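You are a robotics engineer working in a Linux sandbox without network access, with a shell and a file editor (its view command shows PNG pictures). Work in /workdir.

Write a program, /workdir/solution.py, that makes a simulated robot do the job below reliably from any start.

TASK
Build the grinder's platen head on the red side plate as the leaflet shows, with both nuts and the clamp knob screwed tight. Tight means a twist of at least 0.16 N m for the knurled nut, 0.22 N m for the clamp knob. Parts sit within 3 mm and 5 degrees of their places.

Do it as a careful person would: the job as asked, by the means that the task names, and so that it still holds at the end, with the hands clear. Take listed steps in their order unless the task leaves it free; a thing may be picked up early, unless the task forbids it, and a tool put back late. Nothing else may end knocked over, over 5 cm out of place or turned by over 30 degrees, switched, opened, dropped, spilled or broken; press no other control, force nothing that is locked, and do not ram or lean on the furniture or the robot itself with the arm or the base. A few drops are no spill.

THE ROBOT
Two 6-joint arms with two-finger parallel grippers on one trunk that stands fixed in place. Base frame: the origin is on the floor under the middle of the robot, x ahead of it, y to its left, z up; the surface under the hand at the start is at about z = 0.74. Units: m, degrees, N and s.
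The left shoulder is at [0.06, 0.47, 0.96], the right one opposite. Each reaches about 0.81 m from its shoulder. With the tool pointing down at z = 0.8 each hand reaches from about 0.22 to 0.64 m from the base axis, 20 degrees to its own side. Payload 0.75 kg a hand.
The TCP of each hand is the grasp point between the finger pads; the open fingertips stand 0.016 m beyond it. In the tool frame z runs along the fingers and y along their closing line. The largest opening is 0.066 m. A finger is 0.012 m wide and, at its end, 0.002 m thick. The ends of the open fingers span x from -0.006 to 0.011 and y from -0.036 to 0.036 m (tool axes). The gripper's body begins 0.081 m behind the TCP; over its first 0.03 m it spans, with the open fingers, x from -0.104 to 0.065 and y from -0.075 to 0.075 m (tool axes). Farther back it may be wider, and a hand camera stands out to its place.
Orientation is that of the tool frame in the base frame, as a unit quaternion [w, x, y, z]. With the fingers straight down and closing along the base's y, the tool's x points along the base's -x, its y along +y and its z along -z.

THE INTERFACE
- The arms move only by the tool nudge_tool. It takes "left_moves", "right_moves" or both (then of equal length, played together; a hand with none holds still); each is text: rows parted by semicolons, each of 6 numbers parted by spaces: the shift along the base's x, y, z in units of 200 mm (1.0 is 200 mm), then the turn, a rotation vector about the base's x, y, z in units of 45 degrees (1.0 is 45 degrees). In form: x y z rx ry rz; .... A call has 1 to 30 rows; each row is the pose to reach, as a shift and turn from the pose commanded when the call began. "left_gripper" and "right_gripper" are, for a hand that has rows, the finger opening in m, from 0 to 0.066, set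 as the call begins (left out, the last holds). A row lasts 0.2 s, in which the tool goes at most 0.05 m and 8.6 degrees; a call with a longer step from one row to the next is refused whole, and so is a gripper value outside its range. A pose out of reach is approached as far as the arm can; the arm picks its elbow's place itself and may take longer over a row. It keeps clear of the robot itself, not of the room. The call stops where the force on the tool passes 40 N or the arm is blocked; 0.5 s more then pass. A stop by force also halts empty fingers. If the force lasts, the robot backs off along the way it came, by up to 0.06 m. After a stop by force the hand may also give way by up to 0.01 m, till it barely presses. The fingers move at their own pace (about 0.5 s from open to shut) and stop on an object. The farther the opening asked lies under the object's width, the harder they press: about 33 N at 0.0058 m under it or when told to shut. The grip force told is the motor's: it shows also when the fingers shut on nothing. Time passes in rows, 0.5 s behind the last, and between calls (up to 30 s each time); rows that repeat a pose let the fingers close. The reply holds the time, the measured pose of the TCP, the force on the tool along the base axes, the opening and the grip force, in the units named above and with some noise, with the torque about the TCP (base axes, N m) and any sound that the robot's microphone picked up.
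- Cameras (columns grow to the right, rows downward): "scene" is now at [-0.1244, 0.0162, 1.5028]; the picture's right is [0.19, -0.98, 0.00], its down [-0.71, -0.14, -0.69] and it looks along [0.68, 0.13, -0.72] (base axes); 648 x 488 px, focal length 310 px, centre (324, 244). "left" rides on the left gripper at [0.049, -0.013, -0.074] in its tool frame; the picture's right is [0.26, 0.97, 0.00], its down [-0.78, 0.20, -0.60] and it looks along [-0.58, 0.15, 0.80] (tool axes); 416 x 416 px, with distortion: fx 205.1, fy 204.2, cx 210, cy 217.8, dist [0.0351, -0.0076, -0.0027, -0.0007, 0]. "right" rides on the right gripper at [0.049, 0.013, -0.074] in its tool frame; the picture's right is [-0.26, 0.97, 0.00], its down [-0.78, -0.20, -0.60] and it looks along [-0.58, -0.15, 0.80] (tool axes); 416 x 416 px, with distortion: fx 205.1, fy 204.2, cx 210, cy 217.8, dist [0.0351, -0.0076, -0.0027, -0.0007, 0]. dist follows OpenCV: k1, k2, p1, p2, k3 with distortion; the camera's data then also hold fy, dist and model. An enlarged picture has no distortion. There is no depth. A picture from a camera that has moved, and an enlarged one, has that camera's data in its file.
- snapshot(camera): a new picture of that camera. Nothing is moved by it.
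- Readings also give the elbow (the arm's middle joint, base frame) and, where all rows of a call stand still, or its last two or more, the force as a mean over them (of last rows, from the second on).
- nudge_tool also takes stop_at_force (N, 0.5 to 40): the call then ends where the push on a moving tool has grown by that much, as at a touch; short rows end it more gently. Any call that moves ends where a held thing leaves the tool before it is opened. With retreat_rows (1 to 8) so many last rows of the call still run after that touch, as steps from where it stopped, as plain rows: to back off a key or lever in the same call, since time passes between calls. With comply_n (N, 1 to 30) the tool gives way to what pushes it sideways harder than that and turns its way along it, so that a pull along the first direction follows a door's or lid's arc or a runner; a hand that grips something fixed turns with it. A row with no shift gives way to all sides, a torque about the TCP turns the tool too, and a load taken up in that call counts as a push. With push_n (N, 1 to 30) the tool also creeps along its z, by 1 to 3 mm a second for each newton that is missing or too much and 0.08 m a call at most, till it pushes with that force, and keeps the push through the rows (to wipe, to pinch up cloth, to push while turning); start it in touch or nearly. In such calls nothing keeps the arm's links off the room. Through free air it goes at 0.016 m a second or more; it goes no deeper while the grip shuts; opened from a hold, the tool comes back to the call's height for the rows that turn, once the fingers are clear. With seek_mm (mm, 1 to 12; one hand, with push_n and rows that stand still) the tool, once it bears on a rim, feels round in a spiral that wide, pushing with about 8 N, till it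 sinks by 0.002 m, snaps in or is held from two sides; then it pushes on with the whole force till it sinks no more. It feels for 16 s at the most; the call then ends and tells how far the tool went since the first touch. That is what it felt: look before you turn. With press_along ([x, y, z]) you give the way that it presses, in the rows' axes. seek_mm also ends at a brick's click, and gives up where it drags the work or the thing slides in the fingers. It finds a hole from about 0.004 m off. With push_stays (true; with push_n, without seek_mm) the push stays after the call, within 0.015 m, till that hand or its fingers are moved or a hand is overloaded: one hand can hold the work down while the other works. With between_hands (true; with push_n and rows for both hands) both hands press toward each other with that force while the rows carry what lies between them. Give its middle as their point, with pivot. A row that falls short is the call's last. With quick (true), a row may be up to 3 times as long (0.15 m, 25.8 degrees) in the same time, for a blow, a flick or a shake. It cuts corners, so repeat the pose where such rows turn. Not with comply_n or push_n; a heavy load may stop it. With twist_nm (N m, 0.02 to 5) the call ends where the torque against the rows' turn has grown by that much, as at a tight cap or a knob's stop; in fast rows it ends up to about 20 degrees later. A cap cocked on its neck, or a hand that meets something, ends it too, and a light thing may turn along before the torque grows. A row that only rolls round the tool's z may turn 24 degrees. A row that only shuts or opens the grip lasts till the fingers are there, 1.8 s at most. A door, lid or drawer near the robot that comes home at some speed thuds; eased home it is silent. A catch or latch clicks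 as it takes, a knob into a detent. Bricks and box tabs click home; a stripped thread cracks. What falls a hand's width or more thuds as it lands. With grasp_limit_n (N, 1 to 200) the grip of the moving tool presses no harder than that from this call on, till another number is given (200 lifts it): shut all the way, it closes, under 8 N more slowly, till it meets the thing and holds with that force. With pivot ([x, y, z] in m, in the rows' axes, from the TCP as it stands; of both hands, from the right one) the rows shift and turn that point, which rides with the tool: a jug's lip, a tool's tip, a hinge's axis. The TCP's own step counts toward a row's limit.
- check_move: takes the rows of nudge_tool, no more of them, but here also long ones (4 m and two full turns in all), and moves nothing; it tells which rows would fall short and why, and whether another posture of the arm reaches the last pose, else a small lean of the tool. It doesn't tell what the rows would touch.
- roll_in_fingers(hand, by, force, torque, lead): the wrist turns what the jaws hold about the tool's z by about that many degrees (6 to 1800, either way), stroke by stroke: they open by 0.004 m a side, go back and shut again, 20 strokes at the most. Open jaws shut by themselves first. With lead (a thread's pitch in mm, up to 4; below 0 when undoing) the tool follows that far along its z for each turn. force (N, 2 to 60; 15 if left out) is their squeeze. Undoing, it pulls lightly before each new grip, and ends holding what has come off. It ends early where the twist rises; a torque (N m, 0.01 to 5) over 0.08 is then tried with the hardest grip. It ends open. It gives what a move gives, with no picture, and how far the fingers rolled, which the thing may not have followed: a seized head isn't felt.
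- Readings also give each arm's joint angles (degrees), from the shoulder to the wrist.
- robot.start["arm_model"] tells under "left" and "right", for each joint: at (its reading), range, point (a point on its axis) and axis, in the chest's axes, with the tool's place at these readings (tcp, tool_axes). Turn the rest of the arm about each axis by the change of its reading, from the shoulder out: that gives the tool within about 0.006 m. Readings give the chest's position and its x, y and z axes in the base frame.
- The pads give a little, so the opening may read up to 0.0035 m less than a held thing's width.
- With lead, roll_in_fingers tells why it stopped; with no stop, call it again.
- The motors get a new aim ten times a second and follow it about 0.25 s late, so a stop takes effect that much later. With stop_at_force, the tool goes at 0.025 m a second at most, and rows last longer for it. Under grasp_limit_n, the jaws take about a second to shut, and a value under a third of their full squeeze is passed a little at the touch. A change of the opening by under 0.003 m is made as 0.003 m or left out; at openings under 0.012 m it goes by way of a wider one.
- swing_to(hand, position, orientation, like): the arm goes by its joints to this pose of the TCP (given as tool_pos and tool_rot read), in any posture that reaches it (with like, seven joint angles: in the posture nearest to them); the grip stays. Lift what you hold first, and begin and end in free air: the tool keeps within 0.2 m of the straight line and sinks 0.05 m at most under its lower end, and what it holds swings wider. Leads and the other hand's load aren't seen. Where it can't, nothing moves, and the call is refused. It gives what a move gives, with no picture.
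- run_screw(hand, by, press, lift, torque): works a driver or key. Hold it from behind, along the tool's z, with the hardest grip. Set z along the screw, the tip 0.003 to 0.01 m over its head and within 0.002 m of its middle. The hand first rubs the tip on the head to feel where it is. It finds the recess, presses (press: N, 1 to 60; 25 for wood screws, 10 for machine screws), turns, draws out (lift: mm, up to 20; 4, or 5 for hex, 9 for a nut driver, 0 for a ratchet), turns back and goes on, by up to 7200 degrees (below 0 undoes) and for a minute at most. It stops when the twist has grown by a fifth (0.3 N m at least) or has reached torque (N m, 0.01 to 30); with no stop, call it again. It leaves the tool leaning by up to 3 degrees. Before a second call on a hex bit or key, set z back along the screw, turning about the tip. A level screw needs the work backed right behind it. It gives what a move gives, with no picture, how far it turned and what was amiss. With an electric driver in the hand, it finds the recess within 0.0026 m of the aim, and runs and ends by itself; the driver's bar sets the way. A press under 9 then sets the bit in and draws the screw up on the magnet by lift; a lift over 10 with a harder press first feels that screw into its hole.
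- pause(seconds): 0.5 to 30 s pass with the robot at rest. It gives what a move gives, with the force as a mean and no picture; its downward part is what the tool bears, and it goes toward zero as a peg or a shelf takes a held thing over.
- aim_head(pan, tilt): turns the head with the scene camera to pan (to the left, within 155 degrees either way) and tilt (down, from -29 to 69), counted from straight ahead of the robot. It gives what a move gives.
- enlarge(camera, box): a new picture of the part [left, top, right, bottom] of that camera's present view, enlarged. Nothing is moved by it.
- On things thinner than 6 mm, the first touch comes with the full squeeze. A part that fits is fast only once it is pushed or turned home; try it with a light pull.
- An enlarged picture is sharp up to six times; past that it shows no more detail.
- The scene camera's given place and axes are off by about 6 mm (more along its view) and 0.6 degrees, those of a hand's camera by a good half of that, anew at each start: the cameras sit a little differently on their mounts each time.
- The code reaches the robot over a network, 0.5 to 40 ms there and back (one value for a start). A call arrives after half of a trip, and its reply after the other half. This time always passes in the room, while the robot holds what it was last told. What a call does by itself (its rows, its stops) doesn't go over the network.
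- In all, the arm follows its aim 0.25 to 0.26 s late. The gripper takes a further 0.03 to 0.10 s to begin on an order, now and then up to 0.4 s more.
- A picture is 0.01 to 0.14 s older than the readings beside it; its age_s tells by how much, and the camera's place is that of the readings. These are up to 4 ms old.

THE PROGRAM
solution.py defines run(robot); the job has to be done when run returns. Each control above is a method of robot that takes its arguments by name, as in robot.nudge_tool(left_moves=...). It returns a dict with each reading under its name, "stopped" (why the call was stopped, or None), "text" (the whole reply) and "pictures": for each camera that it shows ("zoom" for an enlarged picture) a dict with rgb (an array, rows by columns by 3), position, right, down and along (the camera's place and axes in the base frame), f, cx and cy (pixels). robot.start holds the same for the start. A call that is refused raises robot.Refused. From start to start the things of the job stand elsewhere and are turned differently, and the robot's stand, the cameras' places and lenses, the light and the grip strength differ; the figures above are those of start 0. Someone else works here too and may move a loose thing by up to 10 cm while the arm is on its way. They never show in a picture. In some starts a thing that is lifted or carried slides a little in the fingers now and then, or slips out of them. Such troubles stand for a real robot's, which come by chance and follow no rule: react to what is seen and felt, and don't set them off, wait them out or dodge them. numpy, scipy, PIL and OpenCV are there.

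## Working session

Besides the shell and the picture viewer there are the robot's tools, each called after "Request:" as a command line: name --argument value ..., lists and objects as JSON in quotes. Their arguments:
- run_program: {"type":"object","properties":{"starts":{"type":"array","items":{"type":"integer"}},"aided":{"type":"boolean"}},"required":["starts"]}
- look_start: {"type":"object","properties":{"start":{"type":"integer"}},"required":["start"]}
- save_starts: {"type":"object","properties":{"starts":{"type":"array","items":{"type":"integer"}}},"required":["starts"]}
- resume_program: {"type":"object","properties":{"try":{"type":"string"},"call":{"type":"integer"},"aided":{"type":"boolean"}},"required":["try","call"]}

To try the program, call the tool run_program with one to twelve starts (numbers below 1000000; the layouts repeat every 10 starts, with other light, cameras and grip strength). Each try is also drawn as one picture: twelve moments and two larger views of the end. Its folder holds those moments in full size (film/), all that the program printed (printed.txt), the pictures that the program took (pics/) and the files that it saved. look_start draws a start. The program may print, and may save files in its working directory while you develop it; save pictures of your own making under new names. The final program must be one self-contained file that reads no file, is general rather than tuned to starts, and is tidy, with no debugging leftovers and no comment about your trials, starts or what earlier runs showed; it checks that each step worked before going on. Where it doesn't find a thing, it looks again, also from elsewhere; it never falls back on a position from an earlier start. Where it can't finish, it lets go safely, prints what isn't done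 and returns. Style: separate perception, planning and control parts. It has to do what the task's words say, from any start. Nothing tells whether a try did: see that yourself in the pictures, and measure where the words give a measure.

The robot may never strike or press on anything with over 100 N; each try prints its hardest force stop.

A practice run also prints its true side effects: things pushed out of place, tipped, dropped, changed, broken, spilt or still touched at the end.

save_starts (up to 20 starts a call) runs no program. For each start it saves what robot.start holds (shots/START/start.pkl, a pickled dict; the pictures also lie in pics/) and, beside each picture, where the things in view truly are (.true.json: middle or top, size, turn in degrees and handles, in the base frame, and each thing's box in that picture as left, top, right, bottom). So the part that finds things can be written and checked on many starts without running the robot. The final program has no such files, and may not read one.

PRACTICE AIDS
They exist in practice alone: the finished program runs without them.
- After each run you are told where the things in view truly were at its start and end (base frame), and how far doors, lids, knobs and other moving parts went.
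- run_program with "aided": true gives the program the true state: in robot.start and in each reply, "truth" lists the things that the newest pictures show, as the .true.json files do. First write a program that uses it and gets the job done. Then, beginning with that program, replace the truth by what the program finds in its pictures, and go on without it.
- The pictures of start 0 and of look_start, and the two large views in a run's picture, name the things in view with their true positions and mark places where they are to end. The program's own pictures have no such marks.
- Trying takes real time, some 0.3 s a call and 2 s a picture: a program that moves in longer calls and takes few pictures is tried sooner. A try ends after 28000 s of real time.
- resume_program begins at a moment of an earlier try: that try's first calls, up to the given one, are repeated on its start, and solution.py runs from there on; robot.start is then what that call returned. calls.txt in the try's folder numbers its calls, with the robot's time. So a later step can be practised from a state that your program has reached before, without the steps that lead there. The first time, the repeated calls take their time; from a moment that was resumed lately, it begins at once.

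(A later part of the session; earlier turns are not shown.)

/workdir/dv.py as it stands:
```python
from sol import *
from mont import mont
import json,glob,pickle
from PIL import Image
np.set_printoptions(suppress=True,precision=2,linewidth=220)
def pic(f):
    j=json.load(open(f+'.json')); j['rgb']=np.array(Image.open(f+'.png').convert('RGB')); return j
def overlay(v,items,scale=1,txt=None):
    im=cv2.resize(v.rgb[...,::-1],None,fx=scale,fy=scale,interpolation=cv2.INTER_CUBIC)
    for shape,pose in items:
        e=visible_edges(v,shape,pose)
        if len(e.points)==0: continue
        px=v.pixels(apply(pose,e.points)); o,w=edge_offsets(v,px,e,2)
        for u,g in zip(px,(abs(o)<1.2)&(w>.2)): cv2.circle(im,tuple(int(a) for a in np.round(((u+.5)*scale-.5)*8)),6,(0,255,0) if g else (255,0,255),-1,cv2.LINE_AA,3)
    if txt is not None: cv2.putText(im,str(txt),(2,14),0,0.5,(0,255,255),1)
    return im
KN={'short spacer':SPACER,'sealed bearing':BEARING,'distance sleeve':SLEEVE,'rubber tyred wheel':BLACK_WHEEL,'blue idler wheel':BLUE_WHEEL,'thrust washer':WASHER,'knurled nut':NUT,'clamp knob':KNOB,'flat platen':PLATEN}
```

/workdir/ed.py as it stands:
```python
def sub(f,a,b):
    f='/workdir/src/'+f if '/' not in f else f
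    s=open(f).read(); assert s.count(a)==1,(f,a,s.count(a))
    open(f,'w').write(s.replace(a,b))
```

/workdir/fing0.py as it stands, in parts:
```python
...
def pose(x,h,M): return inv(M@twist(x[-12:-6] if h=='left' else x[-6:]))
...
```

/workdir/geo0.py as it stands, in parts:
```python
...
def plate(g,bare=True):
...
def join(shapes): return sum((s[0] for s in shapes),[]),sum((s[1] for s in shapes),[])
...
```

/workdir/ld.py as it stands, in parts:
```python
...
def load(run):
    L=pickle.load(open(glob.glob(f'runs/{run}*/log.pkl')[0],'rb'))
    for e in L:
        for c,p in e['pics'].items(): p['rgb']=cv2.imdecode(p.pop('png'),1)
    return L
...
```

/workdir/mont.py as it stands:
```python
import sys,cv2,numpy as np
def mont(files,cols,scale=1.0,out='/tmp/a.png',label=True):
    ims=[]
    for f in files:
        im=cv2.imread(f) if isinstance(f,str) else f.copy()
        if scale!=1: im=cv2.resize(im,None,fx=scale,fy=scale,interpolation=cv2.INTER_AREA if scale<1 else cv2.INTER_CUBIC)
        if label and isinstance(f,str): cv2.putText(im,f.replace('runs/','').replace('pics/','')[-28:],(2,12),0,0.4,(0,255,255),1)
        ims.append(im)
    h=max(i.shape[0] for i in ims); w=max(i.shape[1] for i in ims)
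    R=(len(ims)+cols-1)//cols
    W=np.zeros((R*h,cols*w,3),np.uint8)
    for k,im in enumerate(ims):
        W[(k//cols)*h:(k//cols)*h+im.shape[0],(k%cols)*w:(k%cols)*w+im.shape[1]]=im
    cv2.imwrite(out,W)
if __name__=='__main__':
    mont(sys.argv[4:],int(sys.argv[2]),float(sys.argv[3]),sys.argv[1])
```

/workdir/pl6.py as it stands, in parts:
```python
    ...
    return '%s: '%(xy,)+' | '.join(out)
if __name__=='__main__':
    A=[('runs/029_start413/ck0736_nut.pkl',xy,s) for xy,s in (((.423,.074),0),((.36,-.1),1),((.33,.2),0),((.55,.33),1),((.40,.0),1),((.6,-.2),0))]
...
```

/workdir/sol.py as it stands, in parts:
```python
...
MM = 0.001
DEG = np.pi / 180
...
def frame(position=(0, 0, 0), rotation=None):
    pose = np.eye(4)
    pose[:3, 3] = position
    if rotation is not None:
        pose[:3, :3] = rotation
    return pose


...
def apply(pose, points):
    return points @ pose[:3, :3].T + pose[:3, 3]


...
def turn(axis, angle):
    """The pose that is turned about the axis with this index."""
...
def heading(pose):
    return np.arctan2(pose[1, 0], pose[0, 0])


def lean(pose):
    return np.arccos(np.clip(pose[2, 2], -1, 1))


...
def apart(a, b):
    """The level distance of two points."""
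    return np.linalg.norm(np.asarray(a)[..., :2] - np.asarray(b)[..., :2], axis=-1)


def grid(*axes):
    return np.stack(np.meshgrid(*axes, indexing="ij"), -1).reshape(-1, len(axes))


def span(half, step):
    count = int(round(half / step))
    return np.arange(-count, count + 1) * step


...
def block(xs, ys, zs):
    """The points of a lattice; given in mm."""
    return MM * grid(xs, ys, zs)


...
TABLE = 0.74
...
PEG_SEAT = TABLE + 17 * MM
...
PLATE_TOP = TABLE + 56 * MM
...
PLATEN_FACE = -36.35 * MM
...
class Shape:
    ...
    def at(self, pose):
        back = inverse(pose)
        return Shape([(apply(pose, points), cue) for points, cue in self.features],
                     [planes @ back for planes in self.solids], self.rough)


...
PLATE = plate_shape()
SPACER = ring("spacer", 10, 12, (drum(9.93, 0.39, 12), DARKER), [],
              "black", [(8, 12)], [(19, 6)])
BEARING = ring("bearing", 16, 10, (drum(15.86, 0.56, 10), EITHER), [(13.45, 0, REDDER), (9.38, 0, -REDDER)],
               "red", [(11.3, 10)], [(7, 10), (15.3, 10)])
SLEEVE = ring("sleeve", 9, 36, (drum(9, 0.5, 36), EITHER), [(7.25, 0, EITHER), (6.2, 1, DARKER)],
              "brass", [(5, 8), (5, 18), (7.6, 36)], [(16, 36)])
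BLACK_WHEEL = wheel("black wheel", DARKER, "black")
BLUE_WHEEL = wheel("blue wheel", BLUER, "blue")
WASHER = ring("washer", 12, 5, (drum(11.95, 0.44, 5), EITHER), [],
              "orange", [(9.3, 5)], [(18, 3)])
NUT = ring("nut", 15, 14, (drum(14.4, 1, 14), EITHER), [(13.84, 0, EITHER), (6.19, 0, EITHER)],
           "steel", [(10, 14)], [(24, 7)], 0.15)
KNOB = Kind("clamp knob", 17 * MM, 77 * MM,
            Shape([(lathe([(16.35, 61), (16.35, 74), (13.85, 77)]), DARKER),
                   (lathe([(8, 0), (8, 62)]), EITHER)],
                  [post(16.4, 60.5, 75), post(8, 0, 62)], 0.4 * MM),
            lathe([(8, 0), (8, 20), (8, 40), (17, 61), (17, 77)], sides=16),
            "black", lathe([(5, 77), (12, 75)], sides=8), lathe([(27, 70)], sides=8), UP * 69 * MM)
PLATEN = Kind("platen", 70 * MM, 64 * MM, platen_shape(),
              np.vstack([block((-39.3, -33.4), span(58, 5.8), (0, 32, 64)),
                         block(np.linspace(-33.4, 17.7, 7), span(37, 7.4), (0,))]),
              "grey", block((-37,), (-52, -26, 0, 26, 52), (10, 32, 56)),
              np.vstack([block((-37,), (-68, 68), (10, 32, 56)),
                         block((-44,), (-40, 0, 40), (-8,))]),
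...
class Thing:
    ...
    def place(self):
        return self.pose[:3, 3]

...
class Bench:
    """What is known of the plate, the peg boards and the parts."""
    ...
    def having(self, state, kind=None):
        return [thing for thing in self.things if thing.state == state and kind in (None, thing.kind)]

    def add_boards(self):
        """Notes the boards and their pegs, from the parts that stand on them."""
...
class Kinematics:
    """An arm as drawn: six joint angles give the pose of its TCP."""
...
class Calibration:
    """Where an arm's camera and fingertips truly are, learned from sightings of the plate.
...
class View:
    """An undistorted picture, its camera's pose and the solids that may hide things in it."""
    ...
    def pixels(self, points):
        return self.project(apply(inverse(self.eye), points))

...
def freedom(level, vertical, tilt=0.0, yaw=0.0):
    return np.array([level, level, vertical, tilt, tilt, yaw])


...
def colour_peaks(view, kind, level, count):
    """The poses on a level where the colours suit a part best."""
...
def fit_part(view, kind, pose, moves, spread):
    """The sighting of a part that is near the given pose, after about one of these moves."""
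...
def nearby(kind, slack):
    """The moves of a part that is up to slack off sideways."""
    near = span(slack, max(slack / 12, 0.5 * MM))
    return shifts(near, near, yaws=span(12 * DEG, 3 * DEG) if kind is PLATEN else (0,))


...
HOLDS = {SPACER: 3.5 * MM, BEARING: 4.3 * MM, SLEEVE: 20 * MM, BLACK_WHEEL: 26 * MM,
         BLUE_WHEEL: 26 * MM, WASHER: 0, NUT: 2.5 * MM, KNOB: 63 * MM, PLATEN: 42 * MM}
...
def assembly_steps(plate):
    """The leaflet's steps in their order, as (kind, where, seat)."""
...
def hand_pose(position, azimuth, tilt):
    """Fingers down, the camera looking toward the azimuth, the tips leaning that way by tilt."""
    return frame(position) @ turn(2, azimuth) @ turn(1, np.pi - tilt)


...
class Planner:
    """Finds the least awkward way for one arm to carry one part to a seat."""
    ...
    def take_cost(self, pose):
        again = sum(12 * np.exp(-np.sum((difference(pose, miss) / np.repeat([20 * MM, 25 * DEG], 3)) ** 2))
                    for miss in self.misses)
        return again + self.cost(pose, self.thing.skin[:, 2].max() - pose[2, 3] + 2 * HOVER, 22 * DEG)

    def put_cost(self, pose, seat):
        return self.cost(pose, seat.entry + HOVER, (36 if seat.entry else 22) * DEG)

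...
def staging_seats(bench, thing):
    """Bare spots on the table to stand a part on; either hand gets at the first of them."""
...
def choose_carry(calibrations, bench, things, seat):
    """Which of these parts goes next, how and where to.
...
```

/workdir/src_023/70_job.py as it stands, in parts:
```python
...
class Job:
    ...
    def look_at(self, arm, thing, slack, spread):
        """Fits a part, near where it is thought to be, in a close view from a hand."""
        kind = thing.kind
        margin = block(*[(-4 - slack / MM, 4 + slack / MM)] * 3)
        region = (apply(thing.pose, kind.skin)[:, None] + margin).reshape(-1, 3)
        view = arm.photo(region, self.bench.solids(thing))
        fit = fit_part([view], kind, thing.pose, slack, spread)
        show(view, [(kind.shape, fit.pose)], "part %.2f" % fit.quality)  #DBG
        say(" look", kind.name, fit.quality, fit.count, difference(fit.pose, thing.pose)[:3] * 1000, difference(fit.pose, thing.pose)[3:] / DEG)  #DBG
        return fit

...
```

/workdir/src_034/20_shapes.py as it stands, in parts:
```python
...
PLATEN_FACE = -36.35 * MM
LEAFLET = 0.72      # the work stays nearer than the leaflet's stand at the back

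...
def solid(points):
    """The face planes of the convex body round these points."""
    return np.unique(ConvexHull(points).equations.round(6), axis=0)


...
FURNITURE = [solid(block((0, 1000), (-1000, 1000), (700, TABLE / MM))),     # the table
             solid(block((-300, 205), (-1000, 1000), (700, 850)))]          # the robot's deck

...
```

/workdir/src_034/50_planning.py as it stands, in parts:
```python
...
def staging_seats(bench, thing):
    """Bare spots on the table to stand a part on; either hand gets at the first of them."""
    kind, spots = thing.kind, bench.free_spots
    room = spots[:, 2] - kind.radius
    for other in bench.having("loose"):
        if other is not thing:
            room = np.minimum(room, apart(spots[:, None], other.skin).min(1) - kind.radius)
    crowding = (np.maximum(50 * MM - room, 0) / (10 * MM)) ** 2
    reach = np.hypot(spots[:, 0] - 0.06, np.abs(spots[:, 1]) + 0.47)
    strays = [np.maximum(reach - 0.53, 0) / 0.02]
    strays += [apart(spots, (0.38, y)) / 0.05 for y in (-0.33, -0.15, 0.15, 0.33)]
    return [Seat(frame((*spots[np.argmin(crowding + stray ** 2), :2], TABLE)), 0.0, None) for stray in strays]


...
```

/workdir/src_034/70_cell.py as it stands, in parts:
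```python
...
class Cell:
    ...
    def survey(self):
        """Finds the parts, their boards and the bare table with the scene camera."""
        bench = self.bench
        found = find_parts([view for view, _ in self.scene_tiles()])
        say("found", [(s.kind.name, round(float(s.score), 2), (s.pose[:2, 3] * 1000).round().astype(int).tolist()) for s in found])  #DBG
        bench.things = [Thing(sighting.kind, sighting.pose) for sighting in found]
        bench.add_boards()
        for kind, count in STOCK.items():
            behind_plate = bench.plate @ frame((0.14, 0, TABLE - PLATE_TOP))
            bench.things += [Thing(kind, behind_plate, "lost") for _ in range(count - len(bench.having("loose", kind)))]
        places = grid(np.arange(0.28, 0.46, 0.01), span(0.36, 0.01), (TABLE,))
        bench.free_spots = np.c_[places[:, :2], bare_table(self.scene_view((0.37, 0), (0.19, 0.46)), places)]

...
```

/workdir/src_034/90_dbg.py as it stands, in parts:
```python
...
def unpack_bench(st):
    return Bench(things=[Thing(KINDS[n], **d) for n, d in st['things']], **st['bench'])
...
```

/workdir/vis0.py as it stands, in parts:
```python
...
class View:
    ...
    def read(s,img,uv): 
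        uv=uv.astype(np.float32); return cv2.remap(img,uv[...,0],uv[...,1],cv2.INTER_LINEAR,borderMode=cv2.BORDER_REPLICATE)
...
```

```bash
cd /workdir && cat > pl7.py <<'EOF'
# offline: random layouts through the planner
from dv import *
import sys,time,multiprocessing as mp
def cals(f):
    st=pickle.load(open(f,'rb')); C={}
    for s,d in st['arms'].items():
        c=Calibration(Kinematics(s),d['cal']['mount']); c.errors=d['cal']['errors']; C[s]=c
    return C
CK=sorted(glob.glob('runs/03[24]_*/ck*_platen.pkl'))
def rect(c,yaw,hx,hy): return apply(frame((*c,0))@turn(2,yaw),grid(span(hx,hx/6),span(hy,hy/6),(0,)))
def layout(seed):
    r=np.random.default_rng(seed); U=r.uniform
    while True:
        py=r.choice([0,0,0.1,0.1,0.05,-0.05,-0.1]); plate=frame((0.49,py,PLATE_TOP))
        T=[]; foot=[apply(plate,block(np.linspace(-27,185,12),span(30,10),(0,))),apply(plate,block(np.linspace(-27,30,5),span(118,11.8),(0,)))]
        foot=[np.vstack(foot)]
        c=(U(.39,.56),py+U(.18,.31)); yaw=U(-37,37)*DEG; B=frame((*c,PEG_SEAT))@turn(2,yaw); foot.append(rect(c,yaw,.093,.093))
        for (i,j),k in {(-1,-1):SPACER,(0,-1):SPACER,(1,-1):KNOB,(-1,0):BEARING,(0,0):BEARING,(1,0):WASHER,(-1,1):BEARING,(0,1):BEARING,(1,1):WASHER}.items():
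            T.append(Thing(k,frame(apply(B,np.array([i,j,0])*.062))))
        c=(U(.40,.55),py-U(.12,.23)); yaw=U(-37,37)*DEG; B=frame((*c,PEG_SEAT))@turn(2,yaw); foot.append(rect(c,yaw,.062,.062))
        for (i,j),k in {(-1,-1):NUT,(-1,1):NUT,(1,-1):SLEEVE,(1,1):SLEEVE}.items():
            T.append(Thing(k,frame(apply(B,np.array([i,j,0])*.031))))
        for k,xs in ((BLACK_WHEEL,(.33,.63)),(BLUE_WHEEL,(.52,.67))):
            T.append(Thing(k,frame((U(*xs),py-U(.27,.41),TABLE)))); foot.append(T[-1].skin)
        T.append(Thing(PLATEN,frame((U(.60,.71)+.0104,py-U(.16,.26),TABLE))@turn(2,U(-25,25)*DEG))); foot.append(T[-1].skin)
        gaps=[apart(a[:,None],b).min() for i,a in enumerate(foot) for b in foot[:i]]
        reach=max(min(np.hypot(t.place[0]-.06-.0104*(t.kind is PLATEN),t.place[1]-y) for y in(.47,-.47)) for t in T)
        if min(gaps[1:])>.018 and gaps[0]>-1 and apart(foot[1][:,None],foot[0]).min()>.003 and reach<.705: break
    b=Bench(plate,T); b.add_boards()
    places=grid(np.arange(0.28,0.46,0.01),span(0.36,0.01),(TABLE,)); allf=np.vstack(foot)
    b.free_spots=np.c_[places[:,:2],np.clip(np.floor(apart(places[:,None],allf).min(1)/.005)*.005-.005,-.005,.1)]
    return b,cals(CK[seed%len(CK)])
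def seq(seed):
    b,C=layout(seed); out=[]; t0=time.time()
    for kind,where,seat in assembly_steps(b.plate):
        for _ in range(4):
            try: thing,carry,goal=choose_carry(C,b,b.having('loose',kind),seat)
            except Trouble as e:
                thing=b.having('loose',kind)[0]; out.append('%s FAIL at %s'%(kind.name,(thing.place[:2]*1e3).round())); thing.pose=seat.pose; thing.state='fitted'; break
            if carry.cost>45: out.append('%s:%s%s c%d t%d from %s'%(kind.name[:7],carry.side[0],'' if goal is seat else '>st',carry.cost,180-lean(carry.grasp)/DEG,(thing.place[:2]*1e3).round()))
            thing.pose=carry.goal
            if goal is seat: thing.state='fitted'; break
        else: out.append('%s LOOP'%kind.name); thing.pose=seat.pose; thing.state='fitted'
    return '%d py %.2f %.0fs: '%(seed,b.plate[1,3],time.time()-t0)+' | '.join(out)
if __name__=='__main__':
    for s in mp.Pool(2).imap(seq,range(int(sys.argv[1]),int(sys.argv[2]))): print(s,flush=True)
EOF
timeout 550 python3 pl7.py 0 40
```

```text
0 py 0.00 26s: 
1 py 0.10 14s: platen FAIL at [ 625. -139.]
2 py -0.05 22s: 
3 py 0.00 30s: 
4 py 0.00 29s: 
5 py -0.10 18s: 
6 py 0.00 25s: 
7 py -0.10 23s: 
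8 py -0.10 14s: 
9 py -0.05 24s: 
10 py 0.00 31s: 
11 py 0.00 31s: 
12 py 0.00 33s: 
13 py -0.10 27s: 
14 py -0.05 27s: 
15 py -0.10 24s: 
16 py 0.10 11s: platen FAIL at [ 631. -112.]
17 py -0.05 24s: 
18 py -0.10 21s: 
19 py -0.10 21s: 
20 py 0.00 28s: 
21 py 0.00 18s: 
22 py 0.10 14s: platen FAIL at [626. -93.]
23 py 0.00 26s: platen FAIL at [ 673. -161.]
24 py 0.10 11s: platen FAIL at [621. -67.]
25 py -0.05 22s: 
26 py 0.10 12s: platen FAIL at [615. -78.]
27 py 0.05 15s: platen FAIL at [ 695. -170.]
28 py 0.10 17s: platen FAIL at [ 671. -147.]
29 py 0.10 17s: platen FAIL at [ 641. -120.]
30 py -0.10 21s: 
31 py 0.00 30s: 
32 py -0.10 15s: 
33 py -0.05 18s: 
34 py 0.00 29s: 
35 py 0.00 28s: 
36 py 0.10 14s: platen FAIL at [ 646. -119.]
37 py -0.05 27s: 
38 py 0.00 29s: 
39 py 0.05 17s: platen FAIL at [ 679. -210.]
```

```bash
cd /workdir && cat > pl8.py <<'EOF'
from pl7 import *
for seed in map(int,sys.argv[1:]):
    b,C=layout(seed); steps=assembly_steps(b.plate)
    for kind,where,seat in steps[:-2]:
        t=b.having('loose',kind)[0]; t.pose=seat.pose; t.state='fitted'
    th=b.having('loose',PLATEN)[0]; seat=steps[-2][2]
    print(seed,'platen',th.place*1e3,heading(th.pose)/DEG,'plate',b.plate[:2,3]*1e3)
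    sp=staging_seats(b,th); print('  spots',[tuple((s.pose[:2,3]*1e3).round()) for s in sp])
    for side in C:
        P=Planner(side,C[side],b,th); pinch=np.array([PLATEN_FACE,0,HOLDS[PLATEN]])
        tk=[];pt=[];ps=[]
        for az,tilt in grid((90,-90),(-10,0,10,20,30,40,48))*DEG:
            g=hand_pose(pinch,az,tilt)
            tk.append(min(P.take_cost(th.pose@frame(pinch)@turn(1,-tip)@frame(-pinch)@g)+(tip/(5*DEG))**2 for tip in np.array([0,7,14,21,28])*DEG))
            pt.append(P.put_cost(seat.pose@g,seat)); ps.append(P.put_cost(sp[0].pose@g,sp[0]))
        print('  ',side,'take',np.round(tk)); print('       seat',np.round(pt)); print('       spot',np.round(ps))
EOF
python3 pl8.py 1 23 39
```

```text
1 platen [ 625.31 -139.18  740.  ] 8.767313474900563 plate [490. 100.]
  spots [(np.float64(280.0), np.float64(-10.0)), (np.float64(370.0), np.float64(-330.0)), (np.float64(280.0), np.float64(-100.0)), (np.float64(350.0), np.float64(110.0)), (np.float64(310.0), np.float64(120.0))]
   left take [inf inf inf inf inf inf inf inf inf inf inf inf inf inf]
       seat [   0.    4.   25.   inf   inf   inf   inf   inf    6.    0.    0. 1352. 5129. 9458.]
       spot [ 1583.  1167.  1583.  2182.    inf    inf    inf  1583.  1167.  1583.  2179.  2515.  3724. 10574.]
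   right take [19. 12.  9.  7.  5.  5.  6.  9. 11. 18. 32. inf inf inf]
       seat [  inf   inf   inf   inf   inf   inf 9473.   inf   inf   inf   inf   inf   inf   inf]
       spot [ 1583.  1167.  1583.  2179.  2515.  3723. 10574.  1583.  1167.  1583.  2179.  2523.    inf    inf]
23 platen [ 672.83 -161.14  740.  ] 11.577757992382402 plate [490.   0.]
  spots [(np.float64(280.0), np.float64(-10.0)), (np.float64(360.0), np.float64(-360.0)), (np.float64(290.0), np.float64(-70.0)), (np.float64(350.0), np.float64(130.0)), (np.float64(280.0), np.float64(360.0))]
   left take [inf inf inf inf inf inf inf inf inf inf inf inf inf inf]
       seat [  inf   inf   inf   inf   inf   inf   inf   inf   inf   inf    8. 1352. 5129. 9458.]
       spot [ 1583.  1167.  1583.  2180.    inf    inf    inf  1583.  1167.  1583.  2179.  2515.  3723. 10574.]
   right take [36. 31. 22. 20. 20. 25. 38. 21. 31. 34. inf inf inf inf]
       seat [  inf   inf   inf   inf 1356. 5129. 9458.   inf   inf   inf   inf   inf   inf   inf]
       spot [ 1583.  1167.  1583.  2179.  2515.  3723. 10574.  1583.  1167.  1583.  2179.    inf    inf    inf]
39 platen [ 678.63 -209.67  740.  ] -15.866887186278634 plate [490.  50.]
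  spots [(np.float64(280.0), np.float64(-10.0)), (np.float64(350.0), np.float64(-360.0)), (np.float64(360.0), np.float64(-140.0)), (np.float64(350.0), np.float64(150.0)), (np.float64(340.0), np.float64(360.0))]
   left take [inf inf inf inf inf inf inf inf inf inf inf inf inf inf]
       seat [  12.   inf   inf   inf   inf   inf   inf   inf   inf   15.    2. 1352. 5129. 9458.]
       spot [ 1583.  1167.  1583.  2184.    inf    inf    inf  1583.  1167.  1583.  2179.  2515.  3723. 10574.]
   right take [inf 33. 18.  8.  3.  1.  1. 12. 26. inf inf inf inf inf]
       seat [  inf   inf   inf   inf   inf 5134. 9458.   inf   inf   inf   inf   inf   inf   inf]
       spot [ 1583.  1167.  1583.  2179.  2515.  3723. 10574.  1583.  1167.  1583.  2179.  2522.    inf    inf]
```

```bash
cd /workdir && cat src/90_dbg.py | sed -n 60,98p | cut -c1-200; cat > /tmp/fs.py <<'EOF'
import sys; sys.path.insert(0,'/workdir')
from pl7 import *
for f in sorted(glob.glob('runs/034_*/ck*_platen.pkl'))[:10]:
    st=pickle.load(open(f,'rb')); b=unpack_bench(st); th=b.having('loose',PLATEN)[0]
    S=b.free_spots; R=(S[:,2]*1e3).round().astype(int).reshape(18,-1); s=staging_seats(b,th)[0].pose[:2,3]
    print(f[14:17],s*1e3,'room',S[np.argmin(apart(S,s)),2]*1e3,'| y=0 column',R[:,36])
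EOF
python3 /tmp/fs.py
```

```text
              job={k: v for k, v in vars(job).items() if k not in ('robot', 'arms', 'scene', 'bench')},
              things=[(t.kind.name, {k: v for k, v in vars(t).items() if k != 'kind'}) for t in b.things], arms={})
    for s, a in job.arms.items():
        c = a.calibration
        st['arms'][s] = dict(cal=dict(mount=c.mount, errors=c.errors, sightings=list(c.sightings)), load=b.things.index(a.load) if a.load else None,
                             cam=cam(a.camera), own={k: getattr(a, k) for k in ('local', 'leads', 'burden', 'held', 'aim', 'sure', 'course')})
    return st
def checkpoint(job, tag):
    JOB[:] = [job]
    pickle.dump(pack(job), open('ck%04d_%s.pkl' % (CALLS[0], tag), 'wb'))
def unpack_bench(st):
    return Bench(things=[Thing(KINDS[n], **d) for n, d in st['things']], **st['bench'])
def restore(robot, blob):
    import base64, zlib
    global white_balance
    st = pickle.loads(zlib.decompress(base64.b64decode(blob)))
    CALLS[0] = st['call']
    pic = dict(rgb=np.zeros((8, 8, 3), np.uint8), right=[1, 0, 0], down=[0, 1, 0], along=[0, 0, 1], position=[0, 0, 0], f=1, cx=1, cy=1)
    robot.start = dict(robot.start, pictures={k: pic for k in ('left', 'right', 'scene')})
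    white_balance = lambda v: 1
    job = Cell(robot)
    job.bench = unpack_bench(st); vars(job).update(st['job'])
    def cam(c, d): c.gains = d['gains']; vars(c.lens).update(d['lens'])
    cam(job.scene, st['scene'])
    for s, a in job.arms.items():
        d = st['arms'][s]
        vars(a.calibration).update(d['cal']); cam(a.camera, d['cam']); vars(a).update(d['own'])
        a.load = None if d['load'] is None else job.bench.things[d['load']]
    JOB[:] = [job]
    return job

_run = run
def run(robot):
    import traceback
    try: _run(robot)
    except Exception:
        say('CRASH', traceback.format_exc()); raise
    finally:
        say('END real %d s' % (time.time() - T0)); save()
530 [310.  20.] room 99.99999999999999 | y=0 column [70 80 85 85 75 70 65 65 60 60 60 60 60 50 40 30 20 10]
531 [310. -20.] room 99.99999999999999 | y=0 column [75 80 80 70 70 65 60 60 60 60 65 65 55 45 35 25 15  5]
532 [320.   0.] room 99.99999999999999 | y=0 column [ 60  70  80  90 100 100 100 100 100  95  90  80  70  60  50  40  30  20]
533 [310.   0.] room 99.99999999999999 | y=0 column [ 70  80  90 100 100 100 100  90  80  70  60  55  45  35  25  15  10   0]
534 [330.  30.] room 99.99999999999999 | y=0 column [50 60 70 80 90 80 80 65 55 50 40 35 30 30 30 35 35 35]Traceback (most recent call last):
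  File "/tmp/fs.py", line 4, in <module>
    st=pickle.load(open(f,'rb')); b=unpack_bench(st); th=b.having('loose',PLATEN)[0]
                                                         ~~~~~~~~~~~~~~~~~~~~~~~~^^^
IndexError: list index out of range
```

```bash
cd /workdir && grep -h CARRY runs/03[2-4]_*/log.txt | sed -n 's/.* to \[ *\([0-9.]*\) *\([-0-9.]*\) *\([0-9.]*\)\].*/\1 \3/p' | awk '$2<790{print int($1/10)*10}' | sort -n | uniq -c
python3 - <<'EOF'
from ed import sub
sub('src/70_cell.py','np.arange(0.28, 0.46, 0.01)','np.arange(0.3, 0.46, 0.01)')
s=open('pl7.py').read()
s=s.replace("np.arange(0.28,0.46,0.01)","np.arange(0.30,0.46,0.01)").replace("np.floor(apart(places[:,None],allf).min(1)/.005)","np.floor(np.minimum(apart(places[:,None],allf).min(1),places[:,0]-U(.20,.225))/.005)")
s=s.replace("r.choice([0,0,0.1,0.1,0.05,-0.05,-0.1])","PY").replace("    while True:\n        py=","    PY=r.choice([0,0,0,0.1,0.1,0.1,0.1,0.05,-0.1,0.15])\n    while True:\n        py=")
open('pl7.py','w').write(s)
EOF
python3 build.py; timeout 570 python3 pl7.py 0 50
```

```text
     45 280
     27 290
     38 300
     12 310
      8 320
      7 330
0 py -0.10 16s: 
1 py 0.10 16s: 
2 py -0.10 20s: 
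3 py -0.10 16s: 
4 py 0.05 17s: 
5 py 0.10 12s: 
6 py 0.10 13s: 
7 py 0.15 11s: 
8 py 0.05 16s: 
9 py 0.10 12s: 
10 py 0.05 19s: 
11 py 0.00 28s: 
12 py 0.10 16s: 
13 py -0.10 21s: 
14 py 0.00 27s: 
15 py 0.15 11s: 
16 py 0.10 11s: 
17 py 0.05 16s: 
18 py -0.10 20s: 
19 py 0.10 11s: 
20 py -0.10 15s: 
21 py 0.10 14s: 
22 py 0.05 18s: 
23 py 0.00 28s: 
24 py 0.10 16s: 
25 py 0.10 12s: 
26 py -0.10 17s: 
27 py 0.00 29s: 
28 py 0.10 15s: 
29 py 0.15 12s: 
30 py 0.00 29s: 
31 py 0.10 12s: 
32 py -0.10 17s: 
33 py -0.10 17s: 
34 py 0.00 29s: 
35 py 0.00 26s: 
36 py 0.10 13s: 
37 py 0.00 28s: 
38 py 0.00 29s: 
39 py 0.15 14s: 
40 py 0.10 14s: 
41 py 0.10 11s: 
42 py 0.00 29s: platen:r c61 t20 from [ 699. -192.]
43 py 0.10 12s: 
44 py 0.10 12s: 
45 py 0.15 12s: 
46 py 0.10 14s: 
47 py 0.00 30s: 
48 py 0.00 30s: 
49 py 0.00 29s: platen:r c49 t20 from [ 703. -218.]
```

```bash
cd /workdir && python3 - <<'EOF'
from ed import sub
sub('src/70_cell.py','np.arange(0.3, 0.46, 0.01)','np.arange(0.28, 0.46, 0.01)')
sub('src/50_planning.py','''    kind, spots = thing.kind, bench.free_spots
''','''    kind = thing.kind
    spots = bench.free_spots[bench.free_spots[:, 0] > DECK + 20 * MM + kind.radius]
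''')
sub('src/20_shapes.py','''LEAFLET = 0.72 ''','''DECK = 0.205        # the front edge of the robot's deck
LEAFLET = 0.72 ''')
sub('src/20_shapes.py','''             solid(block((-300, 205), (-1000, 1000), (700, 850)))]          # the robot's deck''','''             solid(block((-300, DECK / MM), (-1000, 1000), (700, 850)))]    # the robot's deck''')
s=open('pl7.py').read()
s=s.replace("np.arange(0.30,0.46,0.01)","np.arange(0.28,0.46,0.01)").replace("cost>45","cost>35")
open('pl7.py','w').write(s)
EOF
python3 build.py; timeout 575 python3 pl7.py 50 105 | grep -v "s: $"
```

```text
74 py 0.00 26s: platen:r c40 t20 from [ 713. -224.]
77 py 0.00 29s: platen:r c39 t20 from [ 702. -163.]
85 py 0.05 20s: platen:r>st c40 t20 from [ 718. -199.]
```

```bash
cd /workdir && cat x9.py; cat x10.py; for f in runs/0{21,24,28,32,33,34}_*/log.txt; do awk -v f=$(echo $f | cut -c6-17) '/CARRY/{c=$3; if($3=="black"||$3=="blue"||$3=="clamp")c=$3$4} / gripped/{g=$1} /left the tool/{print f, c, "calls after grip", $1-g, $6}' $f; done | column -c 200
```

```text
# recovery practice: let parts go on their way, then see whether the job gets them back
RNG = [None]; ARMED = [0]; RATE = 0.5; LATE = 0.45
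def report(cell, kind, tag):
    cell.scene.photo(None)
    say(tag, kind.name, [(t['centre'], t['tilt'], t['yaw']) for t in TRUTH.get('now', []) if NAMES.get(t['name']) is kind and min(apart(t['centre'], apply(cell.bench.plate, a)) for a in AXLES.values()) > 0.02])
_carry_over = Handling.carry_over
def carry_over(self, height):
    rng, arm = RNG[0], self.arm
    if not (ARMED[0] and rng.random() < RATE): return _carry_over(self, height)
    ARMED[0] -= 1
    points = np.vstack([hand_points(arm.opening), apply(arm.held, self.kind.skin)])
    arm.local = np.eye(4)
    way = route(arm.calibration, self.cell.bench.obstacles(arm.load), points, arm.tips, self.hand_at(height), arm.burden > 0)
    cut = int(rng.integers(7, max(len(way) - 2, 8))) if rng.random() < LATE else int(rng.integers(2, 6))
    cut = min(cut, len(way) - 2)
    arm.follow(way[:cut], free=False)
    say('DROP', self.kind.name, 'cut', cut, 'of', len(way), 'at', (arm.tips @ arm.held)[:3, 3] * 1000)
    arm.burden = 0.0
    arm.follow(way[cut:cut + 1], free=False, opening=min(arm.opening + 0.012, WIDEST))
    self.cell.robot.pause(seconds=1.5)
    arm.grip(0.0)
    report(self.cell, self.kind, 'LANDED')
    raise Stopped('injected')
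Handling.carry_over = carry_over
def screw(self, height):
    self.carry = self.carry._replace(goal=raised(self.carry.goal, height))
    self.seat = self.seat._replace(pose=raised(self.seat.pose, height))
Handling.screw = screw
def assemble(cell):
    dead = set()
    for kind, where, seat in assembly_steps(cell.bench.plate):
        key = where if 'axle' in where else 'stud'
        if key in dead: continue
        checkpoint(cell, kind.name.replace(' ', ''))
        ARMED[0] = 1
        try:
            bring(cell, kind, seat)
            say('RESULT ok' if not ARMED[0] else 'PLAIN ok', kind.name)
        except Trouble as trouble:
            say('RESULT FAILED', kind.name, trouble)
            print('FAILED', kind.name, where, trouble)
            dead.add(key)
            with suppress(Trouble):
                cell.park(); report(cell, kind, 'LEFT')
            cell.bench.things = [t for t in cell.bench.things if t.state != 'lost']
    return []
_run2 = run
def run(robot):
    RNG[0] = np.random.default_rng(int(abs(robot.start['pictures']['scene']['f']) * 1000))
    _run2(robot)
def main(job):
    for a in job.arms.values(): a.sure = True
    kind, where, seat = assembly_steps(job.bench.plate)[-2]
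    bring(job, kind, seat)
    job.park()bash: column: command not found
```

```bash
cd /workdir && for f in runs/0{21,24,28,32,33,34}_*/log.txt; do awk -v f=$(echo $f | cut -c6-8,15-17) '/CARRY/{c=$3; if($3=="black"||$3=="blue"||$3=="clamp")c=$3$4} / gripped/{g=$1} /left the tool/{printf "%s %s +%d r%s | ", f, c, $1-g, $6}' $f; done; echo; ls -d runs/0{21,24,28,32,33,34}_* | wc -l; grep -h "platen" runs/0{21,24,28,29,32,33,34}_*/log.txt | grep "TROUBLE\|LANDED\|DROP\|RESULT" | cut -c1-150
```

```text
0213/l sleeve +3 r19 | 0213/l sleeve +3 rwas | 0214/l bearing +1 r7 | 0214/l bearing +1 rwas | 0215/l blackwheel +3 r5 | 0215/l blackwheel +3 rwas | 0219/l platen +1 r7 | 0219/l platen +1 rwas | 0219/l clampknob +1 r6 | 0219/l clampknob +1 rwas | 024301 bearing +1 r5 | 024301 bearing +1 rwas | 024306 nut +3 r7 | 024306 nut +3 rwas | 024306 clampknob +3 r7 | 024306 clampknob +3 rwas | 024309 nut +1 r6 | 024309 nut +1 rwas | 024309 platen +3 r5 | 024309 platen +3 rwas | 028404 bearing +1 r7 | 028404 bearing +1 rwas | 028405 bearing +1 r7 | 028405 bearing +1 rwas | 028405 washer +3 r19 | 028405 washer +3 rwas | 028409 sleeve +1 r6 | 028409 sleeve +1 rwas | 032500 bluewheel +3 r6 | 032502 nut +11 r4 | 032505 blackwheel +3 r5 | 032506 nut +3 r6 | 032509 bearing +1 r6 | 032509 bearing +1 rwas | 032509 sleeve +1 r7 | 032509 sleeve +1 rwas | 032510 clampknob +1 r5 | 032510 clampknob +1 rwas | 032511 platen +1 r5 | 032511 platen +1 rwas | 033513 clampknob +1 r6 | 033513 clampknob +1 rwas | 033514 sleeve +3 r8 | 034535 blackwheel +3 r7 | 034535 washer +3 r23 | 034536 nut +3 r5 | 
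65
820 TROUBLE no platen was found
827 TROUBLE no platen was found
834 TROUBLE no platen was found
1018 TROUBLE the platen is not where it was
1043 TROUBLE the platen is not where it was
1063 TROUBLE the platen is not where it was
1116 TROUBLE the platen is not where it was
1136 TROUBLE the platen is not where it was
1179 TROUBLE the platen is not where it was
1204 TROUBLE the platen is not where it was
1454 RESULT ok platen
2416 DROP platen cut 22 of 32 at [318.1   1.2 896.6]
2420 LANDED platen [([0.315, 0.002, 0.772], 0, -90.0)]
2478 RESULT ok platen
865 DROP platen cut 14 of 25 at [384.0  51.8 902.7]
869 LANDED platen [([0.414, 0.046, 0.772], 0, -89.0)]
889 TROUBLE the platen is not where it was
935 RESULT ok platen
872 DROP platen cut 2 of 31 at [ 590.4 -119.8  817.7]
876 LANDED platen [([0.596, -0.106, 0.772], 0, -87.0)]
947 RESULT ok platen
919 DROP platen cut 12 of 31 at [533.0 -48.5 909.2]
923 LANDED platen [([0.569, -0.197, 0.769], 90, -149.0)]
948 TROUBLE the platen is not where it was
975 TROUBLE no hand gets at the platen
975 TROUBLE no hand gets at the platen
975 TROUBLE no hand gets at the platen
975 TROUBLE no hand gets at the platen
975 TROUBLE no hand gets at the platen
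975 TROUBLE no hand gets at the platen
975 RESULT FAILED platen no hand gets at the platen
848 DROP platen cut 5 of 31 at [ 605.6 -109.6  864.9]
852 LANDED platen [([0.522, -0.122, 0.776], 74, -89.0)]
921 TROUBLE the platen is not found
940 TROUBLE the platen is not where it was
995 TROUBLE the platen is not found
995 RESULT FAILED platen the platen is not found
956 RESULT ok platen
927 TROUBLE the platen is not seen in the fingers
927 TROUBLE the platen is not where it was
920 TROUBLE the platen is not where it was
```

```bash
cd /workdir && grep "CARRY platen" runs/034_*/log.txt | cut -c15-17,27-170; grep -n "found" runs/034_start535/log.txt | cut -c1-700; sed -n '/hint/p' runs/034_start535/log.txt
```

```text
530979 CARRY platen right cost 14.95 tilt 20.00 21.14 from [ 649.4 -173.8  739.8] 0.00 to [494.2  -1.3 796.0] 0.00 0.32 stroke 0.00
531937 CARRY platen right cost 30.16 tilt 20.00 24.25 from [ 647.0 -177.8  739.6] 0.00 to [489.3  -9.3 796.0] 0.00 -0.74 stroke 0.00
532929 CARRY platen right cost 18.01 tilt 20.00 20.00 from [ 624.9 -192.5  739.8] 0.00 to [501.3   5.7 796.0] 0.00 0.18 stroke 0.00
533876 CARRY platen right cost 5.84 tilt 20.00 21.14 from [ 623.3 -125.6  739.8] 0.00 to [310.0   0.0 740.0] 0.00 0.00 stroke 0.00
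533896 CARRY platen left cost 0.44 tilt 10.00 10.00 from [310.0   0.0 740.0] 0.00 to [491.8 103.7 796.0] 0.00 0.24 stroke 0.00
534924 CARRY platen right cost 8.92 tilt 40.00 40.00 from [ 696.1 -166.4  739.7] 0.00 to [330.0  30.0 740.0] 0.00 0.00 stroke 0.00
534943 CARRY platen right cost 19.55 tilt 40.00 41.99 from [ 746.3 -219.5  738.8] 0.00 to [330.0  30.0 740.0] 0.00 0.00 stroke 0.00
534961 CARRY platen left cost 0.44 tilt 10.00 10.00 from [330.0  30.0 740.0] 0.00 to [513.3  89.6 796.0] 0.00 -0.58 stroke 0.00
5351056 CARRY platen right cost 32.05 tilt 20.00 28.68 from [ 712.3 -236.7  738.3] 0.00 to [499.3   0.0 796.0] 0.00 0.20 stroke 0.00
536917 CARRY platen right cost 10.22 tilt 20.00 24.25 from [604.8 -78.5 739.8] 0.00 to [300.0  40.0 740.0] 0.00 0.00 stroke 0.00
536937 CARRY platen right cost 9.45 tilt 10.00 17.15 from [ 623.0 -139.5  739.4] 0.00 to [300.0  40.0 740.0] 0.00 0.00 stroke 0.00
536955 CARRY platen left cost 0.44 tilt 10.00 10.00 from [300.0  40.0 740.0] 0.00 to [484.6 100.6 796.0] 0.00 0.14 stroke 0.00
537887 CARRY platen right cost 9.99 tilt 40.00 40.51 from [659.6 -84.0 739.6] 0.00 to [330.0   0.0 740.0] 0.00 0.00 stroke 0.00
537905 CARRY platen left cost 0.44 tilt 10.00 10.00 from [330.0   0.0 740.0] 0.00 to [515.9  94.9 796.0] 0.00 -0.03 stroke 0.00
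538881 CARRY platen right cost 7.63 tilt 30.00 30.73 from [642.0 -78.6 740.0] 0.00 to [330.0  40.0 740.0] 0.00 0.00 stroke 0.00
538904 CARRY platen left cost 0.44 tilt 10.00 10.00 from [330.0  40.0 740.0] 0.00 to [510.0 103.2 796.0] 0.00 -0.09 stroke 0.00
539934 CARRY platen right cost 7.70 tilt 30.00 30.73 from [ 660.5 -106.0  739.8] 0.00 to [330.0   0.0 740.0] 0.00 0.00 stroke 0.00
539955 CARRY platen left cost 0.44 tilt 10.00 10.00 from [330.0   0.0 740.0] 0.00 to [513.3  93.0 796.0] 0.00 -0.50 stroke 0.00
540965 CARRY platen right cost 14.62 tilt 20.00 21.14 from [ 650.4 -186.0  739.7] 0.00 to [497.4 -10.5 796.0] 0.00 -0.57 stroke 0.00
541933 CARRY platen right cost 29.90 tilt 20.00 24.25 from [ 660.8 -175.1  739.8] 0.00 to [498.2  -6.2 796.0] 0.00 -0.45 stroke 0.00
2:15 found [('spacer', 1.0, [468, 218]), ('spacer', 1.0, [527, 236]), ('black wheel', 1.0, [338, -331]), ('washer', 1.0, [549, 372]), ('washer', 1.0, [568, 313]), ('blue wheel', 1.0, [558, -344]), ('clamp knob', 0.99, [586, 254]), ('bearing', 0.92, [509, 295]), ('bearing', 0.91, [431, 336]), ('bearing', 0.91, [450, 277]), ('bearing', 0.9, [490, 354]), ('nut', 0.81, [518, -164]), ('nut', 0.81, [487, -217]), ('sleeve', 0.69, [571, -195]), ('sleeve', 0.68, [540, -248])]
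354  hint 1.00 [ 333.5 -321.9  741.3] 0.00
594  hint 1.00 [306.6  10.2 756.3] 0.00
1052  hint 0.98 [ 707.8 -236.4  743.6] 0.00
```

```bash
cd /workdir && python3 - <<'EOF'
import glob,re,ast,collections
S=collections.defaultdict(list)
for f in sorted(glob.glob('runs/03[234]_*/log.txt')):
    for l in open(f):
        if ' found [' in l:
            L=ast.literal_eval(l[l.index('['):])
            if len(L)!=16: print(f,len(L),collections.Counter(x[0] for x in L))
            for n,s,p in L: S[n].append((s,f[14:17]))
for n in S: print(n,sorted(S[n])[:7])
EOF
ls runs/034_start535/pics | head -20
```

```text
runs/032_start504/log.txt 15 Counter({'bearing': 4, 'spacer': 2, 'washer': 2, 'nut': 2, 'sleeve': 2, 'black wheel': 1, 'blue wheel': 1, 'clamp knob': 1})
runs/032_start510/log.txt 15 Counter({'bearing': 4, 'spacer': 2, 'washer': 2, 'nut': 2, 'sleeve': 2, 'black wheel': 1, 'clamp knob': 1, 'blue wheel': 1})
runs/032_start511/log.txt 15 Counter({'bearing': 4, 'spacer': 2, 'washer': 2, 'nut': 2, 'sleeve': 2, 'black wheel': 1, 'clamp knob': 1, 'blue wheel': 1})
runs/034_start535/log.txt 15 Counter({'bearing': 4, 'spacer': 2, 'washer': 2, 'nut': 2, 'sleeve': 2, 'black wheel': 1, 'blue wheel': 1, 'clamp knob': 1})
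spacer [(0.99, '511'), (0.99, '524'), (1.0, '500'), (1.0, '500'), (1.0, '501'), (1.0, '501'), (1.0, '502')]
black wheel [(0.99, '524'), (1.0, '500'), (1.0, '501'), (1.0, '502'), (1.0, '503'), (1.0, '504'), (1.0, '505')]
blue wheel [(0.93, '518'), (0.94, '511'), (0.95, '519'), (0.96, '510'), (0.96, '530'), (0.96, '532'), (0.97, '501')]
washer [(0.94, '505'), (0.95, '518'), (0.96, '507'), (0.96, '519'), (0.96, '532'), (0.96, '539'), (0.97, '501')]
clamp knob [(0.86, '521'), (0.94, '524'), (0.95, '522'), (0.96, '501'), (0.97, '505'), (0.97, '506'), (0.97, '507')]
platen [(0.59, '503'), (0.69, '530'), (0.7, '516'), (0.71, '509'), (0.73, '518'), (0.73, '538'), (0.75, '508')]
bearing [(0.85, '524'), (0.85, '534'), (0.86, '513'), (0.86, '533'), (0.87, '503'), (0.87, '504'), (0.87, '507')]
nut [(0.64, '524'), (0.65, '536'), (0.69, '502'), (0.69, '509'), (0.69, '533'), (0.7, '521'), (0.72, '506')]
sleeve [(0.67, '541'), (0.68, '531'), (0.68, '535'), (0.69, '501'), (0.69, '505'), (0.69, '511'), (0.69, '535')]
000_left.json
000_left.png
000_right.json
000_right.png
000_scene.json
000_scene.png
005_zoom.json
005_zoom.png
006_zoom.json
006_zoom.png
007_zoom.json
007_zoom.png
008_zoom.json
008_zoom.png
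009_zoom.json
009_zoom.png
010_zoom.json
010_zoom.png
011_zoom.json
011_zoom.png
```

```bash
cd /workdir && cat > /tmp/pf.py <<'EOF'
import sys; sys.path.insert(0,'/workdir')
from dv import *
ims=[]
for run in ('032_start504','032_start510','032_start511','034_start535','032_start503','034_start530'):
    st=pickle.load(open(sorted(glob.glob('runs/%s/ck*_spacer.pkl'%run))[0],'rb')); b=unpack_bench(st)
    fs=sorted(glob.glob('runs/%s/pics/0*_zoom.png'%run))
    out=[]
    for f in fs[:16]:
        p=pic(f[:-4])
        if p['position'][2]<1.4: continue
        v=View(p,st['scene']['gains']); v.eye=st['job']['scene_eye']; v.screens=PLATE.at(b.plate).solids
        for pose,match in colour_peaks(v,PLATEN,TABLE,5):
            s=fit_part(v,PLATEN,pose,nearby(PLATEN,4*MM),freedom(4*MM,1*MM,0,6*DEG))
            if s.pose[0,3]>.58 and -.3<s.pose[1,3]<-.03: out.append((s.score*match,match,s.quality,s.score,s.pose,v,f[-12:-9],pose))
    out.sort(key=first,reverse=True)
    print(run,[(o[6],round(float(o[1]),2),round(float(o[2]),2),round(float(o[3]),2),(o[4][:2,3]*1e3).round().tolist(),round(heading(o[4])/DEG),round(heading(o[7])/DEG)) for o in out[:3]])
    if out:
        o=out[0]; im=overlay(o[5],[(PLATEN.shape,o[4])]); c=o[5].pixels(apply(o[4],PLATEN.middle)).astype(int)
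        im=cv2.copyMakeBorder(im,150,150,150,150,0)[c[1]+30:c[1]+270,c[0]:c[0]+300]; ims.append(cv2.resize(im,None,fx=1.4,fy=1.4))
while len(ims)<6: ims.append(ims[0]*0)
cv2.imwrite('/tmp/a.jpg',np.vstack([np.hstack(ims[:3]),np.hstack(ims[3:6])]))
EOF
python3 /tmp/pf.py
```

```text
032_start504 [('005', 0.75, 0.95, 0.95, [683.0, -150.0], -23, -24), ('005', 0.72, 0.69, 0.69, [612.0, -225.0], 30, 24), ('017', 0.78, 0.47, 0.47, [644.0, -145.0], -58, -56)]
032_start510 [('005', 1.0, 1.0, 1.0, [649.0, -182.0], -8, -8), ('006', 0.78, 0.88, 0.88, [645.0, -181.0], -7, -16), ('017', 0.72, 0.51, 0.51, [629.0, -190.0], -30, -40)]
032_start511 [('017', 0.84, 1.0, 1.0, [670.0, -162.0], 6, 0), ('005', 0.88, 0.72, 0.72, [667.0, -160.0], 9, 8), ('013', 0.87, 0.45, 0.45, [666.0, -165.0], -4, -8)]
034_start535 [('017', 0.78, 0.32, 0.32, [704.0, -236.0], 9, 0), ('013', 0.82, 0.26, 0.26, [699.0, -238.0], -8, 0), ('012', 0.64, 0.26, 0.26, [680.0, -238.0], 48, 48)]
032_start503 [('017', 0.9, 1.0, 1.0, [637.0, -129.0], -7, -8), ('005', 0.9, 1.0, 1.0, [636.0, -129.0], -8, -8), ('008', 0.83, 0.71, 0.71, [628.0, -122.0], 3, 0)]
034_start530 [('017', 0.78, 1.0, 1.0, [653.0, -175.0], -6, -8), ('013', 0.84, 0.83, 0.83, [649.0, -174.0], -5, -8), ('005', 0.83, 0.62, 0.62, [647.0, -171.0], -1, 0)]
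```

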